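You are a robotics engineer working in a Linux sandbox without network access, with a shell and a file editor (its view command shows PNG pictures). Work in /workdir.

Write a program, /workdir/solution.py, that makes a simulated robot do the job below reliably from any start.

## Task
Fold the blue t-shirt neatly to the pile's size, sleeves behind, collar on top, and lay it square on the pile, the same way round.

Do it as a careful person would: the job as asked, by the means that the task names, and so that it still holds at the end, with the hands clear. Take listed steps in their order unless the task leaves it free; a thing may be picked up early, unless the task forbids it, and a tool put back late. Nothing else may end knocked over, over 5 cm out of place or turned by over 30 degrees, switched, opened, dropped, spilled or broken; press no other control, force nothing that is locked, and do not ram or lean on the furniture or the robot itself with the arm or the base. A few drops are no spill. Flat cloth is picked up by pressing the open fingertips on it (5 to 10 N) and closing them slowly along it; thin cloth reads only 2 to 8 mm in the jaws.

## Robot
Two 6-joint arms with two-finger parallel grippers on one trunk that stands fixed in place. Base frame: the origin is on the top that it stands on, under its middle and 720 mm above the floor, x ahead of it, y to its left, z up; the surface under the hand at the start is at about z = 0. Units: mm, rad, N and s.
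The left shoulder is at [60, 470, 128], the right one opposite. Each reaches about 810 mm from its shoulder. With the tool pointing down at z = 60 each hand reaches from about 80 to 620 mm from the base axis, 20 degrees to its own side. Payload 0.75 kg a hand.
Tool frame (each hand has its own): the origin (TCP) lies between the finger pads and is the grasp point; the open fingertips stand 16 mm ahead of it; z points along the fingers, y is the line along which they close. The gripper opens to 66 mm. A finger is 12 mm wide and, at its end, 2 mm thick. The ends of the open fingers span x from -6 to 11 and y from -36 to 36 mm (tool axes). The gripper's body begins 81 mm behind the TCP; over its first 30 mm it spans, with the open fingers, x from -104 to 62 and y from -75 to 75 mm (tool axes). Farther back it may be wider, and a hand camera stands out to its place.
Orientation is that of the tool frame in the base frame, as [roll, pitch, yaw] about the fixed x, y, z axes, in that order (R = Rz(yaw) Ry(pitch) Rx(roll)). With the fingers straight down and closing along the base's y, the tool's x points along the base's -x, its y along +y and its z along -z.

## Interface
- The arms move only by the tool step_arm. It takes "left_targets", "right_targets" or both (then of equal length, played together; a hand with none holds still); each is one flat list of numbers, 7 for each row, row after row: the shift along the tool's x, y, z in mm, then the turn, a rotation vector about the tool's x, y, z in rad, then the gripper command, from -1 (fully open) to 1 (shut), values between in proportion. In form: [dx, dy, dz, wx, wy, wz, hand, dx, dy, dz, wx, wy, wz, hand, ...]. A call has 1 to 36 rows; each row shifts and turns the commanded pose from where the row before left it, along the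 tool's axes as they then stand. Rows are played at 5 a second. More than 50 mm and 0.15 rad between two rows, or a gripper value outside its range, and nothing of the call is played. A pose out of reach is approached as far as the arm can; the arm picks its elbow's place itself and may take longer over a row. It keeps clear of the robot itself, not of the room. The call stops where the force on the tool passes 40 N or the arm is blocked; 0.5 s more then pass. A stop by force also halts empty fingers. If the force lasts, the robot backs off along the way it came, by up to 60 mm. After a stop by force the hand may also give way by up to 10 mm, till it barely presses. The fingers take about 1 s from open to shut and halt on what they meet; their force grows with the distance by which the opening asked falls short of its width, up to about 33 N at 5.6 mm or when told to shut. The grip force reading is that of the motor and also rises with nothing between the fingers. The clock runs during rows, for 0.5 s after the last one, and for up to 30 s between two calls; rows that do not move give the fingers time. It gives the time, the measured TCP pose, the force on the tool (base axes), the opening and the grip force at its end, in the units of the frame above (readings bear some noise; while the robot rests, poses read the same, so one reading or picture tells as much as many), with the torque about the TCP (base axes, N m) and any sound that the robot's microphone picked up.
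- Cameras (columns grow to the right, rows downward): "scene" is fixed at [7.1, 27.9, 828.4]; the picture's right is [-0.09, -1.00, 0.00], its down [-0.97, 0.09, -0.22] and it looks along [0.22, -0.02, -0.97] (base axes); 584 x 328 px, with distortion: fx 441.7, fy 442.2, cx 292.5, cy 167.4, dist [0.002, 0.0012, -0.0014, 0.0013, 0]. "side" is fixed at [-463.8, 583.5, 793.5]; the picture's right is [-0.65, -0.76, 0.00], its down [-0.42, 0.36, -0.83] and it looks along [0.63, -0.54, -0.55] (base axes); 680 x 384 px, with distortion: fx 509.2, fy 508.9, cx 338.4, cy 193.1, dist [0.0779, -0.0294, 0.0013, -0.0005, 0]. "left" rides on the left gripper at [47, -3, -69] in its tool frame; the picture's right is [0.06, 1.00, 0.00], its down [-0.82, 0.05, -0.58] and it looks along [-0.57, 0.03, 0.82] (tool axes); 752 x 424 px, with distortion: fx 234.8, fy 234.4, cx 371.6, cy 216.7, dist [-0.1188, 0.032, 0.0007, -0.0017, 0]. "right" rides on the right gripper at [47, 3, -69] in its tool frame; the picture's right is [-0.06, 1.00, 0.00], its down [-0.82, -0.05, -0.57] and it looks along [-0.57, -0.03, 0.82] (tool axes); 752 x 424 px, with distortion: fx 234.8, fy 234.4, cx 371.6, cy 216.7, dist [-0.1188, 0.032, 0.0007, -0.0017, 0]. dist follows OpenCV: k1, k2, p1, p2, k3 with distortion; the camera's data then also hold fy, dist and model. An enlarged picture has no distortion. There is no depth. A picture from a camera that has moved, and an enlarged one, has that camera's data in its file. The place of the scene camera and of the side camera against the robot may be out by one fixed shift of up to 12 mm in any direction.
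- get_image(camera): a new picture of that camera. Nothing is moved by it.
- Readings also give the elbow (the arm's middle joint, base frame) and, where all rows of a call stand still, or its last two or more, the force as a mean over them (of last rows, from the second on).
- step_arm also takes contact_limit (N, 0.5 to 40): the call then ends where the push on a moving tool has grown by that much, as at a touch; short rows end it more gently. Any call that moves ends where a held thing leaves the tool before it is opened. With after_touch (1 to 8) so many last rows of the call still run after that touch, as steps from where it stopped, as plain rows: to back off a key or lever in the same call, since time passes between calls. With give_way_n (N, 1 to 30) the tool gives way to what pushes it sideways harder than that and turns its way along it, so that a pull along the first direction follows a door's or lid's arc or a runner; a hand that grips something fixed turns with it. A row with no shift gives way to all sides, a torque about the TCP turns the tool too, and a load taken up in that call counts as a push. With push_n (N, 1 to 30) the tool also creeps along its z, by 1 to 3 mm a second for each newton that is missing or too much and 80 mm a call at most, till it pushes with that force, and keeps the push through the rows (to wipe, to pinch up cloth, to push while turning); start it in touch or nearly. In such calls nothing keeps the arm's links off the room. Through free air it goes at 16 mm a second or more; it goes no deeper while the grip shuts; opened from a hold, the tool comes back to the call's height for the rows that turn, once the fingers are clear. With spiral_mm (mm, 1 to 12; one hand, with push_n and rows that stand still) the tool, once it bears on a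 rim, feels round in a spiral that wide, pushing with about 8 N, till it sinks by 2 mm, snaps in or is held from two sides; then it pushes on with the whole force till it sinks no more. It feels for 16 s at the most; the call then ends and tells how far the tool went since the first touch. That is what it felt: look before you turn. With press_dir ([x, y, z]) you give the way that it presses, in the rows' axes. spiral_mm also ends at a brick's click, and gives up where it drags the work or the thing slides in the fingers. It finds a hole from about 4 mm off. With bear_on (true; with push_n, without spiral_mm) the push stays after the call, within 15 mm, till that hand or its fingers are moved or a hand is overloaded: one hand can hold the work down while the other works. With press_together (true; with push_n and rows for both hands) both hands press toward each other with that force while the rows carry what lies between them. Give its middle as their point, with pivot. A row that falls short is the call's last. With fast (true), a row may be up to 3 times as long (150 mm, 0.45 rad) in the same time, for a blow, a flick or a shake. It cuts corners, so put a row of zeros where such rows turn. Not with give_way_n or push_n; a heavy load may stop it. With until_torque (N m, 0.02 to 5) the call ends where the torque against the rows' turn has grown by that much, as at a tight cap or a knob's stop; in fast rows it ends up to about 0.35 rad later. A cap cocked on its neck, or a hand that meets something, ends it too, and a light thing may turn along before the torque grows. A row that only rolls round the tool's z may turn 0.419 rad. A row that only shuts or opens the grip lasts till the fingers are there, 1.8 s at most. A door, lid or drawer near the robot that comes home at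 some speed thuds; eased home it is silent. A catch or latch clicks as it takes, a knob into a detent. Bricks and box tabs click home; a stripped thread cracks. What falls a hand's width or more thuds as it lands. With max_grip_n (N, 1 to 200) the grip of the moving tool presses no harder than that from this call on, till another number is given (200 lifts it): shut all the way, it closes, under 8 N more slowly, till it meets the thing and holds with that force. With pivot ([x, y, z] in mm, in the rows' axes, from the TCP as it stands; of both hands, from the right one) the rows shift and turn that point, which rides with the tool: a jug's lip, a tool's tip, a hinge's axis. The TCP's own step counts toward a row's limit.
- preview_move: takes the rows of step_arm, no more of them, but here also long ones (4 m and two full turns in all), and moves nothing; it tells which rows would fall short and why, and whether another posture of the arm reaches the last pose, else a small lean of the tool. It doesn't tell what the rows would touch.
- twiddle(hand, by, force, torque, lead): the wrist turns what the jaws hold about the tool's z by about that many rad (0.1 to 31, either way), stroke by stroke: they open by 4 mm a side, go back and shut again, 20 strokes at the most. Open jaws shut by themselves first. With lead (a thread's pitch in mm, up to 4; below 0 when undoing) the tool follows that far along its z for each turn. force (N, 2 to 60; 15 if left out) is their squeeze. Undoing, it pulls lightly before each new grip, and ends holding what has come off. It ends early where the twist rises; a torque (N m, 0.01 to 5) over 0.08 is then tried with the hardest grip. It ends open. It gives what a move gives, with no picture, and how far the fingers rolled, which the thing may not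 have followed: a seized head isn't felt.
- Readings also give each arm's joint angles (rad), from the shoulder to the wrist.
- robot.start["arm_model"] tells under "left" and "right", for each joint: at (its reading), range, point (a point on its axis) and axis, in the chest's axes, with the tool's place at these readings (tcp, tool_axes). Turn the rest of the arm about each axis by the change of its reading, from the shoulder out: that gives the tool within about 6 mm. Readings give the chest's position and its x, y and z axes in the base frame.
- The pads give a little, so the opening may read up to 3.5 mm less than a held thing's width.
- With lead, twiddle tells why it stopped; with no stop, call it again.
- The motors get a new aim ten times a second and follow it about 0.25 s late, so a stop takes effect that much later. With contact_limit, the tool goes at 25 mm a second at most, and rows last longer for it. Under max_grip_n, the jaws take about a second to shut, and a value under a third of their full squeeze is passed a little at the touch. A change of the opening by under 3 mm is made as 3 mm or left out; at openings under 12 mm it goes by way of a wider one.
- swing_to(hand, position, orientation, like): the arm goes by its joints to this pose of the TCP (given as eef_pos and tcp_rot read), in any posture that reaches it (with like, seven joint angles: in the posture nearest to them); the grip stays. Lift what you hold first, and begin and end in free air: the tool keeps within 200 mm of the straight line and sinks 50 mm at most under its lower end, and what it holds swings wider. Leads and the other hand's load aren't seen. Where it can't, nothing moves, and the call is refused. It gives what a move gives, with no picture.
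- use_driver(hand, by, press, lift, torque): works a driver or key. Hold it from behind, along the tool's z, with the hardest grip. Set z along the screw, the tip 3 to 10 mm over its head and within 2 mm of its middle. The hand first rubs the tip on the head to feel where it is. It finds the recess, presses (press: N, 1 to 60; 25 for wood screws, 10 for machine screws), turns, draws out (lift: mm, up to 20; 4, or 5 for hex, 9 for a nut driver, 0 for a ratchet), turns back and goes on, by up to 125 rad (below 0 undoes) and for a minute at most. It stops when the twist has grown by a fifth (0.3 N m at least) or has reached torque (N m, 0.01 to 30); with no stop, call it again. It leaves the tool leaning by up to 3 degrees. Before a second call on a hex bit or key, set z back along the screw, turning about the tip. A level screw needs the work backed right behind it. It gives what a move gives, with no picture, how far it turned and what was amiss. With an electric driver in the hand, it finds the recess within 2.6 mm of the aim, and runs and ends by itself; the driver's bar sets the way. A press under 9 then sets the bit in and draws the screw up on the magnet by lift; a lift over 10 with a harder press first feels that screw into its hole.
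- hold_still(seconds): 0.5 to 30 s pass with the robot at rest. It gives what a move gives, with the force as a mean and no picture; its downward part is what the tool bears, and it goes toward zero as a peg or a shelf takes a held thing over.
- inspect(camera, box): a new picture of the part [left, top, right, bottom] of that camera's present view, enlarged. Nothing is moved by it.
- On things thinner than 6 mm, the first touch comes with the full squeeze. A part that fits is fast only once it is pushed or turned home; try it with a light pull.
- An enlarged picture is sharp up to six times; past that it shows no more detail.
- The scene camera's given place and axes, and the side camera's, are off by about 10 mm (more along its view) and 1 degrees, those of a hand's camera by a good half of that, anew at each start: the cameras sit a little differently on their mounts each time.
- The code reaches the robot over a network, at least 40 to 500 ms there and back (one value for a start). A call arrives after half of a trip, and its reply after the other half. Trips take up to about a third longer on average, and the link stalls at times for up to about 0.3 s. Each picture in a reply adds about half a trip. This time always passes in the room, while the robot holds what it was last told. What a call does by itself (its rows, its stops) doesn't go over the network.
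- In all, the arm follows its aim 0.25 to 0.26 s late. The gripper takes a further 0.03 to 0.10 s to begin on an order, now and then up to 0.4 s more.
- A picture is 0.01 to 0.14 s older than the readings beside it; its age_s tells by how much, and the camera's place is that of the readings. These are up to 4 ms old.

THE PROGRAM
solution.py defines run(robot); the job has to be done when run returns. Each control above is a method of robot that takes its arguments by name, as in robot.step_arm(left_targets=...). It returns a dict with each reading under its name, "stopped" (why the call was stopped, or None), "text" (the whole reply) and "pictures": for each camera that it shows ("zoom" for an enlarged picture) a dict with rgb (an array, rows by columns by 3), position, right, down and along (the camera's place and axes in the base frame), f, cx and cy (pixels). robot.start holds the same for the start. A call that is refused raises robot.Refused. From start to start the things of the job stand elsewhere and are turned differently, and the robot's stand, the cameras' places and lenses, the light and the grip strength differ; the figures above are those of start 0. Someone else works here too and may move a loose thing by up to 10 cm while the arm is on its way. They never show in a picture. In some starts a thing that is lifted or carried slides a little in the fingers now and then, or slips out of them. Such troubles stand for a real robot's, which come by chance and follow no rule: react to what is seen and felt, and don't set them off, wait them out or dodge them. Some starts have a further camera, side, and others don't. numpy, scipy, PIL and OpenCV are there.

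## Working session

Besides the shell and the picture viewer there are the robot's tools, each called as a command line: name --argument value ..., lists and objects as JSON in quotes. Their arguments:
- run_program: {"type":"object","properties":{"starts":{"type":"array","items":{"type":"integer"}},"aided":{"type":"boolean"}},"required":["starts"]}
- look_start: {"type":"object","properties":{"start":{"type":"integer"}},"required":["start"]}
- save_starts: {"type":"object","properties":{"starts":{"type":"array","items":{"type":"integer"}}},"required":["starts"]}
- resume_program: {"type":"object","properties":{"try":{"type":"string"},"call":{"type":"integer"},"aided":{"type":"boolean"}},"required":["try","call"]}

Start 0 reads:
clock: 0.0
left_eef_pos: [309.3, 170.4, 229.0]
left_tcp_rot: [3.129, -0.009, 3.136]
left_force: [0.7, 0.2, -0.1]
left_moment: [-0.01, -0.01, 0.01]
left_gripper_width: 66.0
left_grip_force: 0.0
left_joint angles: [0.878, 0.113, 0.0, 1.428, -0.002, 1.618, 0.871]
left_elbow: [119.0, 398.9, 418.7]
right_eef_pos: [286.9, -36.5, 276.3]
right_tcp_rot: [-3.133, -0.003, -3.138]
right_force: [2.1, 2.5, 1.8]
right_moment: [-0.04, 0.05, 0.0]
right_gripper_width: 66.0
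right_grip_force: 0.1
right_joint angles: [1.089, 0.648, 0.0, 0.421, 0.0, 2.084, 1.084]
right_elbow: [166.1, -268.1, 331.0]
chest position: [-0.1, 0.1, 128.0]
chest axes: [[1.0, 0.0, 0.0], [0.0, 1.0, 0.0], [0.0, 0.0, 1.0]]
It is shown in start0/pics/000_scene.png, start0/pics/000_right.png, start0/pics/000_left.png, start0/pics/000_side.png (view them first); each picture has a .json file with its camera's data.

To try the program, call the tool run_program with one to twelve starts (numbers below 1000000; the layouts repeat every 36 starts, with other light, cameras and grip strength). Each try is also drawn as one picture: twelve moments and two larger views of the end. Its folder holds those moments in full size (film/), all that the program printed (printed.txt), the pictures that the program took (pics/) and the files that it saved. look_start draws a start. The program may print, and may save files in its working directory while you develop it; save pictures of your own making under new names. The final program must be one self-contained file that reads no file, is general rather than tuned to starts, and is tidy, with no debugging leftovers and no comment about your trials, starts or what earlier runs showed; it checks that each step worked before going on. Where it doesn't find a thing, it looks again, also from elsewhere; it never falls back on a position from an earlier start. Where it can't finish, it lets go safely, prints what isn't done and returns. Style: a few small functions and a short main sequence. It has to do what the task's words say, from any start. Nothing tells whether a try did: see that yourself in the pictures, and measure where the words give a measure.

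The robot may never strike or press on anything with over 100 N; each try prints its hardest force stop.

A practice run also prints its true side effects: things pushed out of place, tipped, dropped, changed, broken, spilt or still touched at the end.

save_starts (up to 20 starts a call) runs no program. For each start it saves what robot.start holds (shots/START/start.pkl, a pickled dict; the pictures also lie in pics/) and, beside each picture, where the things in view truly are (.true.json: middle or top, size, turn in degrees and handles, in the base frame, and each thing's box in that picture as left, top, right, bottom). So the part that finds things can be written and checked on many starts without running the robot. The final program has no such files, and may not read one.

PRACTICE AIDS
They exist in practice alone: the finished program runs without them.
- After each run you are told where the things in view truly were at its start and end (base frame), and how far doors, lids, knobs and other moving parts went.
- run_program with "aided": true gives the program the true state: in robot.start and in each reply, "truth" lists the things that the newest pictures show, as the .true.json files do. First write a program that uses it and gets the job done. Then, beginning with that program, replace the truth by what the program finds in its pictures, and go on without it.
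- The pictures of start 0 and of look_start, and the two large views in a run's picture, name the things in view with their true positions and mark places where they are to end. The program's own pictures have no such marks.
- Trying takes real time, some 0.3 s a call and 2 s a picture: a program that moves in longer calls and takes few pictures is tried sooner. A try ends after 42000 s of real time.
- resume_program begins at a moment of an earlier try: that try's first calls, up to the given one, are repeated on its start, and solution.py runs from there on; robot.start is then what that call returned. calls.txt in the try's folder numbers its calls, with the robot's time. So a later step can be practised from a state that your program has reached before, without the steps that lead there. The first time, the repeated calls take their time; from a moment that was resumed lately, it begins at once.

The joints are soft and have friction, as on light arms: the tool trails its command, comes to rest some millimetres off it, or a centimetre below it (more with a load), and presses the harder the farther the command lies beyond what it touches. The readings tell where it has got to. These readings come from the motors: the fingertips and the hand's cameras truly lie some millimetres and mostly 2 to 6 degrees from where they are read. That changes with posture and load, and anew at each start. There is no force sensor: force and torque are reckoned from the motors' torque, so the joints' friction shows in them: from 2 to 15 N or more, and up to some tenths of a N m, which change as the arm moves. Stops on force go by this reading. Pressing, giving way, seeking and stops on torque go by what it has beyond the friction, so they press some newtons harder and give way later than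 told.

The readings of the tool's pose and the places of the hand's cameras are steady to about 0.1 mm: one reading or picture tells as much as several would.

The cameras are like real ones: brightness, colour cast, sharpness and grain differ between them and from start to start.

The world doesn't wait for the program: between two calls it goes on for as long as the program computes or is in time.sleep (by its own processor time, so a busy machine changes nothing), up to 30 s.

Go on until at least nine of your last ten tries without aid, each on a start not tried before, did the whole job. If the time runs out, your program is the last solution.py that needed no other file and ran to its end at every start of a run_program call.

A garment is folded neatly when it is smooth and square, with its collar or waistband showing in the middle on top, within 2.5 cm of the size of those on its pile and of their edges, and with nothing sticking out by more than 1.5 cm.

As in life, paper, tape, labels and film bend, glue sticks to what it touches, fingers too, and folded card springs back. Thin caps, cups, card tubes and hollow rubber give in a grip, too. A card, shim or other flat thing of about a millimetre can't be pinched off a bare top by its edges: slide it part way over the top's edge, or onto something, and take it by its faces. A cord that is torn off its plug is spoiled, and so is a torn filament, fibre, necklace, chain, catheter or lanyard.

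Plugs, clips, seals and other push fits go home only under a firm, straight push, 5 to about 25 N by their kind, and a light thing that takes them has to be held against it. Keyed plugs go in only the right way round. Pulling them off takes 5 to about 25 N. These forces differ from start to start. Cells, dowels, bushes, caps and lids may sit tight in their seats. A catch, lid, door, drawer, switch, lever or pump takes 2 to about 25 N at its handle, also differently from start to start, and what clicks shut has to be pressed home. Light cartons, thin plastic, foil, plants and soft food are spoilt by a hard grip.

```bash
cd /workdir; ls -laR . | head -60; nproc; free -g; python3 -c "import numpy, scipy, cv2, PIL; print(numpy.__version__, scipy.__version__, cv2.__version__, PIL.__version__)"; cat start0/pics/*.json
```

```text
.:
total 16
drwxr-xr-x  4 agent agent 4096 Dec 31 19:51 .
drwxr-xr-x 22 root  root  4096 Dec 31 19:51 ..
drwxr-xr-x  2 agent agent 4096 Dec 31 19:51 pics
drwxr-xr-x  3 agent agent 4096 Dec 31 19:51 start0

./pics:
total 8
drwxr-xr-x 2 agent agent 4096 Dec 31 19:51 .
drwxr-xr-x 4 agent agent 4096 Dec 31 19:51 ..

./start0:
total 12
drwxr-xr-x 3 agent agent 4096 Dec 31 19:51 .
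drwxr-xr-x 4 agent agent 4096 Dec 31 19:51 ..
drwxr-xr-x 2 agent agent 4096 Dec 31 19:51 pics

./start0/pics:
total 1360
drwxr-xr-x 2 agent agent   4096 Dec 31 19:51 .
drwxr-xr-x 3 agent agent   4096 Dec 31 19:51 ..
-rw-r--r-- 1 agent agent    272 Jan  1  1970 000_left.json
-rw-r--r-- 1 agent agent 400450 Jan  1  1970 000_left.png
-rw-r--r-- 1 agent agent    270 Jan  1  1970 000_right.json
-rw-r--r-- 1 agent agent 377419 Jan  1  1970 000_right.png
-rw-r--r-- 1 agent agent    268 Jan  1  1970 000_scene.json
-rw-r--r-- 1 agent agent 227932 Jan  1  1970 000_scene.png
-rw-r--r-- 1 agent agent    276 Jan  1  1970 000_side.json
-rw-r--r-- 1 agent agent 354900 Jan  1  1970 000_side.png
2
               total        used        free      shared  buff/cache   available
Mem:               3           0           3           0           0           3
Swap:              0           0           0
2.3.5 1.16.1 4.12.0 12.3.0
{"position": [263.0, 167.2, 298.1], "right": [-0.0555, 0.9984, 0.0129], "down": [0.8224, 0.0384, 0.5677], "along": [0.5663, 0.042, -0.8231], "f": 234.8, "cx": 371.6, "cy": 216.7, "fy": 234.4, "dist": [-0.1188, 0.032, 0.0007, -0.0017, 0], "model": "radial", "age_s": 0.019}{"position": [240.5, -33.1, 344.1], "right": [0.056, 0.9984, -0.009], "down": [0.8197, -0.0408, 0.5713], "along": [0.57, -0.0394, -0.8207], "f": 234.8, "cx": 371.6, "cy": 216.7, "fy": 234.4, "dist": [-0.1188, 0.032, 0.0007, -0.0017, 0], "model": "radial", "age_s": 0.04}{"position": [7.1, 27.9, 828.4], "right": [-0.0894, -0.996, 0.0], "down": [-0.9705, 0.0871, -0.2249], "along": [0.224, -0.0201, -0.9744], "f": 441.7, "cx": 292.5, "cy": 167.4, "fy": 442.2, "dist": [0.002, 0.0012, -0.0014, 0.0013, 0], "model": "radial", "age_s": 0.032}{"position": [-463.8, 583.5, 793.5], "right": [-0.6549, -0.7557, 0.0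], "down": [-0.4193, 0.3634, -0.8319], "along": [0.6287, -0.5448, -0.5549], "f": 509.2, "cx": 338.4, "cy": 193.1, "fy": 508.9, "dist": [0.0779, -0.0294, 0.0013, -0.0005, 0], "model": "radial", "age_s": 0.048}
```

View /workdir/start0/pics/000_scene.png

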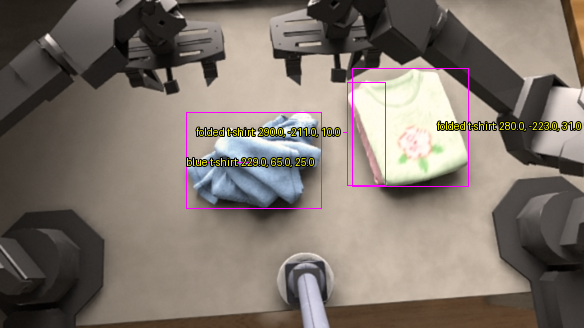

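View /workdir/start0/pics/000_right.png

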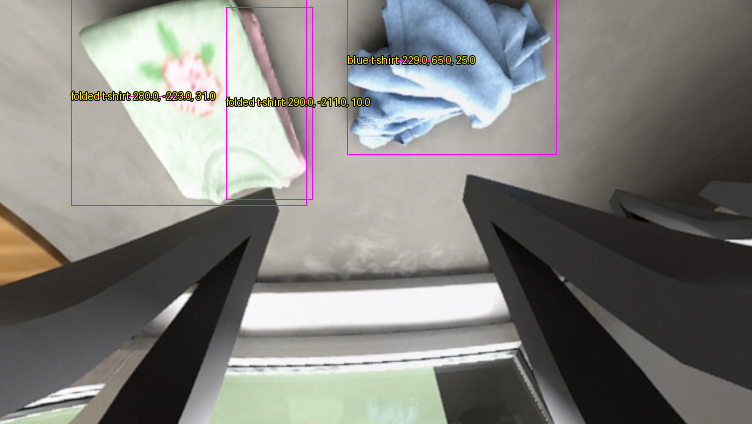

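View /workdir/start0/pics/000_left.png

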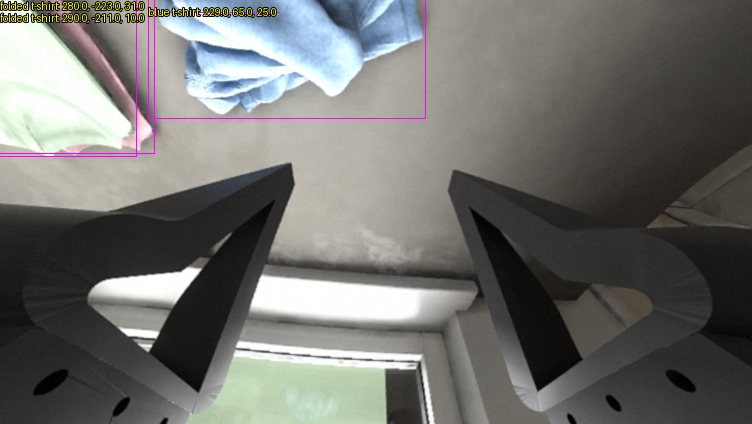

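View /workdir/start0/pics/000_side.png

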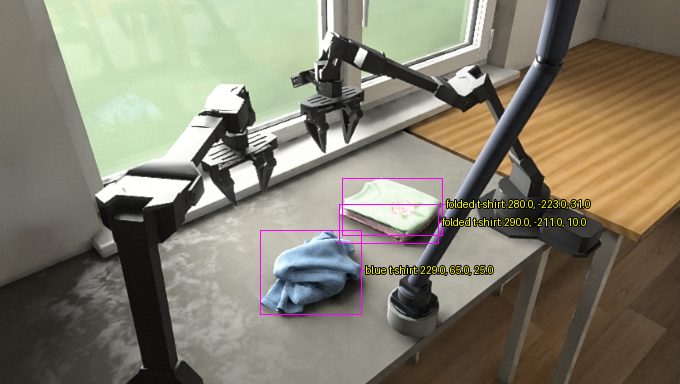

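save_starts --starts '[0,1,2,3,4,5,6,7,8,9,10,11,12,13,14,15,16,17,18,19]'

```text
shots/0: start.pkl, pics/000_scene.true.json, pics/000_right.true.json, pics/000_left.true.json, pics/000_side.true.json
shots/1: start.pkl, pics/000_scene.true.json, pics/000_right.true.json, pics/000_left.true.json, pics/000_side.true.json
shots/2: start.pkl, pics/000_scene.true.json, pics/000_right.true.json, pics/000_left.true.json, pics/000_side.true.json
shots/3: start.pkl, pics/000_scene.true.json, pics/000_right.true.json, pics/000_left.true.json, pics/000_side.true.json
shots/4: start.pkl, pics/000_scene.true.json, pics/000_right.true.json, pics/000_left.true.json, pics/000_side.true.json
shots/5: start.pkl, pics/000_scene.true.json, pics/000_right.true.json, pics/000_left.true.json, pics/000_side.true.json
shots/6: start.pkl, pics/000_scene.true.json, pics/000_right.true.json, pics/000_left.true.json, pics/000_side.true.json
shots/7: start.pkl, pics/000_scene.true.json, pics/000_right.true.json, pics/000_left.true.json, pics/000_side.true.json
shots/8: start.pkl, pics/000_scene.true.json, pics/000_right.true.json, pics/000_left.true.json, pics/000_side.true.json
shots/9: start.pkl, pics/000_scene.true.json, pics/000_right.true.json, pics/000_left.true.json, pics/000_side.true.json
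shots/10: start.pkl, pics/000_scene.true.json, pics/000_right.true.json, pics/000_left.true.json, pics/000_side.true.json
shots/11: start.pkl, pics/000_scene.true.json, pics/000_right.true.json, pics/000_left.true.json, pics/000_side.true.json
shots/12: start.pkl, pics/000_scene.true.json, pics/000_right.true.json, pics/000_left.true.json, pics/000_side.true.json
shots/13: start.pkl, pics/000_scene.true.json, pics/000_right.true.json, pics/000_left.true.json, pics/000_side.true.json
shots/14: start.pkl, pics/000_scene.true.json, pics/000_right.true.json, pics/000_left.true.json, pics/000_side.true.json
shots/15: start.pkl, pics/000_scene.true.json, pics/000_right.true.json, pics/000_left.true.json, pics/000_side.true.json
shots/16: start.pkl, pics/000_scene.true.json, pics/000_right.true.json, pics/000_left.true.json, pics/000_side.true.json
shots/17: start.pkl, pics/000_scene.true.json, pics/000_right.true.json, pics/000_left.true.json, pics/000_side.true.json
shots/18: start.pkl, pics/000_scene.true.json, pics/000_right.true.json, pics/000_left.true.json, pics/000_side.true.json
shots/19: start.pkl, pics/000_scene.true.json, pics/000_right.true.json, pics/000_left.true.json, pics/000_side.true.json
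```

save_starts --starts '[20,21,22,23,24,25,26,27,28,29,30,31,32,33,34,35,36,37,72,108]'

```text
shots/20: start.pkl, pics/000_scene.true.json, pics/000_right.true.json, pics/000_left.true.json, pics/000_side.true.json
shots/21: start.pkl, pics/000_scene.true.json, pics/000_right.true.json, pics/000_left.true.json, pics/000_side.true.json
shots/22: start.pkl, pics/000_scene.true.json, pics/000_right.true.json, pics/000_left.true.json, pics/000_side.true.json
shots/23: start.pkl, pics/000_scene.true.json, pics/000_right.true.json, pics/000_left.true.json, pics/000_side.true.json
shots/24: start.pkl, pics/000_scene.true.json, pics/000_right.true.json, pics/000_left.true.json, pics/000_side.true.json
shots/25: start.pkl, pics/000_scene.true.json, pics/000_right.true.json, pics/000_left.true.json, pics/000_side.true.json
shots/26: start.pkl, pics/000_scene.true.json, pics/000_right.true.json, pics/000_left.true.json, pics/000_side.true.json
shots/27: start.pkl, pics/000_scene.true.json, pics/000_right.true.json, pics/000_left.true.json, pics/000_side.true.json
shots/28: start.pkl, pics/000_scene.true.json, pics/000_right.true.json, pics/000_left.true.json, pics/000_side.true.json
shots/29: start.pkl, pics/000_scene.true.json, pics/000_right.true.json, pics/000_left.true.json, pics/000_side.true.json
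shots/30: start.pkl, pics/000_scene.true.json, pics/000_right.true.json, pics/000_left.true.json, pics/000_side.true.json
shots/31: start.pkl, pics/000_scene.true.json, pics/000_right.true.json, pics/000_left.true.json, pics/000_side.true.json
shots/32: start.pkl, pics/000_scene.true.json, pics/000_right.true.json, pics/000_left.true.json, pics/000_side.true.json
shots/33: start.pkl, pics/000_scene.true.json, pics/000_right.true.json, pics/000_left.true.json, pics/000_side.true.json
shots/34: start.pkl, pics/000_scene.true.json, pics/000_right.true.json, pics/000_left.true.json, pics/000_side.true.json
shots/35: start.pkl, pics/000_scene.true.json, pics/000_right.true.json, pics/000_left.true.json, pics/000_side.true.json
shots/36: start.pkl, pics/000_scene.true.json, pics/000_right.true.json, pics/000_left.true.json, pics/000_side.true.json
shots/37: start.pkl, pics/000_scene.true.json, pics/000_right.true.json, pics/000_left.true.json, pics/000_side.true.json
shots/72: start.pkl, pics/000_scene.true.json, pics/000_right.true.json, pics/000_left.true.json, pics/000_side.true.json
shots/108: start.pkl, pics/000_scene.true.json, pics/000_right.true.json, pics/000_left.true.json, pics/000_side.true.json
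```

```bash
cd /workdir; ls shots/0 shots/0/pics; cat shots/0/pics/000_scene.true.json; echo; python3 -c "
import pickle,numpy as np
d=pickle.load(open('shots/0/start.pkl','rb'))
for k,v in d.items():
    if k=='pictures':
        for c,p in v.items(): print(c,{kk:(vv.shape if kk=='rgb' else vv) for kk,vv in p.items()})
    else: print(k,':',v)
"; which gcc g++ cc clang tcc; pip list 2>/dev/null
```

```text
shots/0:
pics
start.pkl

shots/0/pics:
000_left.json
000_left.png
000_left.true.json
000_right.json
000_right.png
000_right.true.json
000_scene.json
000_scene.png
000_scene.true.json
000_side.json
000_side.png
000_side.true.json
{"time_s": 0.0, "things": [{"name": "blue t-shirt", "centre": [229.0, 65.0, 25.0], "corners": [[153.0, 161.0, 9.0], [161.0, -6.0, 26.0], [325.0, -29.0, 5.0], [229.0, 211.0, 10.0]], "top_z": 73.0, "own_corners": [[196.0, 89.0, 2.0], [222.0, 31.0, 39.0], [220.0, -44.0, 18.0], [208.0, 180.0, 1.0]], "lies_open": 0.23, "neck": [329.0, -20.0, 5.0], "box": [186, 112, 321, 208]}, {"name": "folded t-shirt", "centre": [280.0, -223.0, 31.0], "size": [189.0, 229.0, 21.0], "yaw": -78.0, "tilt": 0, "foot_top_z": [21.0, 42.0], "box": [352, 68, 468, 186]}, {"name": "folded t-shirt", "centre": [290.0, -211.0, 10.0], "size": [189.0, 229.0, 21.0], "yaw": -81.0, "tilt": 0, "foot_top_z": [-2.0, 22.0], "box": [347, 82, 385, 185]}]}
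stopped : None
text : clock: 0.0
left_eef_pos: [309.3, 170.4, 229.0]
left_tcp_rot: [3.129, -0.009, 3.136]
left_force: [0.7, 0.2, -0.1]
left_moment: [-0.01, -0.01, 0.01]
left_gripper_width: 66.0
left_grip_force: 0.0
left_joint angles: [0.878, 0.113, 0.0, 1.428, -0.002, 1.618, 0.871]
left_elbow: [119.0, 398.9, 418.7]
right_eef_pos: [286.9, -36.5, 276.3]
right_tcp_rot: [-3.133, -0.003, -3.138]
right_force: [2.1, 2.5, 1.8]
right_moment: [-0.04, 0.05, 0.0]
right_gripper_width: 66.0
right_grip_force: 0.1
right_joint angles: [1.089, 0.648, 0.0, 0.421, 0.0, 2.084, 1.084]
right_elbow: [166.1, -268.1, 331.0]
chest position: [-0.1, 0.1, 128.0]
chest axes: [[1.0, 0.0, 0.0], [0.0, 1.0, 0.0], [0.0, 0.0, 1.0]]
clock : 0.0
left_eef_pos : [309.3, 170.4, 229.0]
left_tcp_rot : [3.129, -0.009, 3.136]
left_force : [0.7, 0.2, -0.1]
left_moment : [-0.01, -0.01, 0.01]
left_gripper_width : 66.0
left_grip_force : 0.0
left_joint angles : [0.878, 0.113, 0.0, 1.428, -0.002, 1.618, 0.871]
left_elbow : [119.0, 398.9, 418.7]
right_eef_pos : [286.9, -36.5, 276.3]
right_tcp_rot : [-3.133, -0.003, -3.138]
right_force : [2.1, 2.5, 1.8]
right_moment : [-0.04, 0.05, 0.0]
right_gripper_width : 66.0
right_grip_force : 0.1
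right_joint angles : [1.089, 0.648, 0.0, 0.421, 0.0, 2.084, 1.084]
right_elbow : [166.1, -268.1, 331.0]
chest position : [-0.1, 0.1, 128.0]
chest axes : [[1.0, 0.0, 0.0], [0.0, 1.0, 0.0], [0.0, 0.0, 1.0]]
scene {'position': array([  7.1,  27.9, 828.4]), 'right': array([-0.0894, -0.996 ,  0.    ]), 'down': array([-0.9705,  0.0871, -0.2249]), 'along': array([ 0.224 , -0.0201, -0.9744]), 'f': 441.7, 'cx': 292.5, 'cy': 167.4, 'fy': 442.2, 'dist': array([ 0.002 ,  0.0012, -0.0014,  0.0013,  0.    ]), 'model': 'radial', 'age_s': 0.032, 'rgb': (328, 584, 3)}
right {'position': array([240.5, -33.1, 344.1]), 'right': array([ 0.056 ,  0.9984, -0.009 ]), 'down': array([ 0.8197, -0.0408,  0.5713]), 'along': array([ 0.57  , -0.0394, -0.8207]), 'f': 234.8, 'cx': 371.6, 'cy': 216.7, 'fy': 234.4, 'dist': array([-0.1188,  0.032 ,  0.0007, -0.0017,  0.    ]), 'model': 'radial', 'age_s': 0.04, 'rgb': (424, 752, 3)}
left {'position': array([263. , 167.2, 298.1]), 'right': array([-0.0555,  0.9984,  0.0129]), 'down': array([0.8224, 0.0384, 0.5677]), 'along': array([ 0.5663,  0.042 , -0.8231]), 'f': 234.8, 'cx': 371.6, 'cy': 216.7, 'fy': 234.4, 'dist': array([-0.1188,  0.032 ,  0.0007, -0.0017,  0.    ]), 'model': 'radial', 'age_s': 0.019, 'rgb': (424, 752, 3)}
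side {'position': array([-463.8,  583.5,  793.5]), 'right': array([-0.6549, -0.7557,  0.    ]), 'down': array([-0.4193,  0.3634, -0.8319]), 'along': array([ 0.6287, -0.5448, -0.5549]), 'f': 509.2, 'cx': 338.4, 'cy': 193.1, 'fy': 508.9, 'dist': array([ 0.0779, -0.0294,  0.0013, -0.0005,  0.    ]), 'model': 'radial', 'age_s': 0.048, 'rgb': (384, 680, 3)}
arm_model : {'left': {'at': [0.87755, 0.11275, 0.0, 1.42681, -0.00105, 1.6174, 0.87179], 'range': [[-3.05433, 3.05433], [-1.81514, 1.22173], [0.0, 0.0], [0.03491, 3.10669], [-3.05433, 3.05433], [-1.8326, 2.19911], [-3.05433, 3.05433]], 'point': [[60.0, 470.0, -48.0], [60.0, 470.0, 0.0], [60.0, 470.0, 0.0], [119.4, 398.5, 291.4], [247.1, 244.8, 297.6], [311.0, 167.9, 300.8], [310.1, 169.2, 196.0]], 'axis': [[0.0, 0.0, -1.0], [0.7692, 0.6391, 0.0], [0.0, 0.0, 0.0], [0.7692, 0.6391, 0.0], [-0.6387, 0.7688, -0.0311], [0.7691, 0.6391, 0.001], [0.0091, -0.0126, 0.9999]], 'slides': [False, False, False, False, False, False, False], 'tcp': [309.3, 170.4, 101.0], 'tool_axes': [[-1.0, 0.0049, 0.0084], [0.005, 0.9999, 0.0125], [-0.0083, 0.0126, -0.9999]]}, 'right': {'at': [1.08821, 0.64717, 0.0, 0.42132, -0.00017, 2.08305, 1.08455], 'range': [[-3.05433, 3.05433], [-1.81514, 1.22173], [0.0, 0.0], [0.03491, 3.10669], [-3.05433, 3.05433], [-1.8326, 2.19911], [-3.05433, 3.05433]], 'point': [[60.0, -470.0, -48.0], [60.0, -470.0, 0.0], [60.0, -470.0, 0.0], [166.0, -267.7, 203.5], [247.3, -112.4, 299.7], [288.0, -34.7, 347.9], [287.5, -35.7, 243.1]], 'axis': [[0.0, 0.0, 1.0], [-0.8858, 0.464, 0.0], [0.0, 0.0, 0.0], [-0.8858, 0.464, 0.0], [0.4067, 0.7765, 0.4814], [-0.8858, 0.4641, -0.0002], [-0.0045, -0.009, -0.9999]], 'slides': [False, False, False, False, False, False, False], 'tcp': [287.2, -36.5, 148.1], 'tool_axes': [[-1.0, -0.0028, 0.0037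], [-0.0029, 1.0, -0.009], [-0.0037, -0.009, -1.0]]}}which: no gcc in (/usr/local/sbin:/usr/local/bin:/usr/sbin:/usr/bin:/sbin:/bin)
which: no g++ in (/usr/local/sbin:/usr/local/bin:/usr/sbin:/usr/bin:/sbin:/bin)
which: no cc in (/usr/local/sbin:/usr/local/bin:/usr/sbin:/usr/bin:/sbin:/bin)
which: no clang in (/usr/local/sbin:/usr/local/bin:/usr/sbin:/usr/bin:/sbin:/bin)
which: no tcc in (/usr/local/sbin:/usr/local/bin:/usr/sbin:/usr/bin:/sbin:/bin)
```

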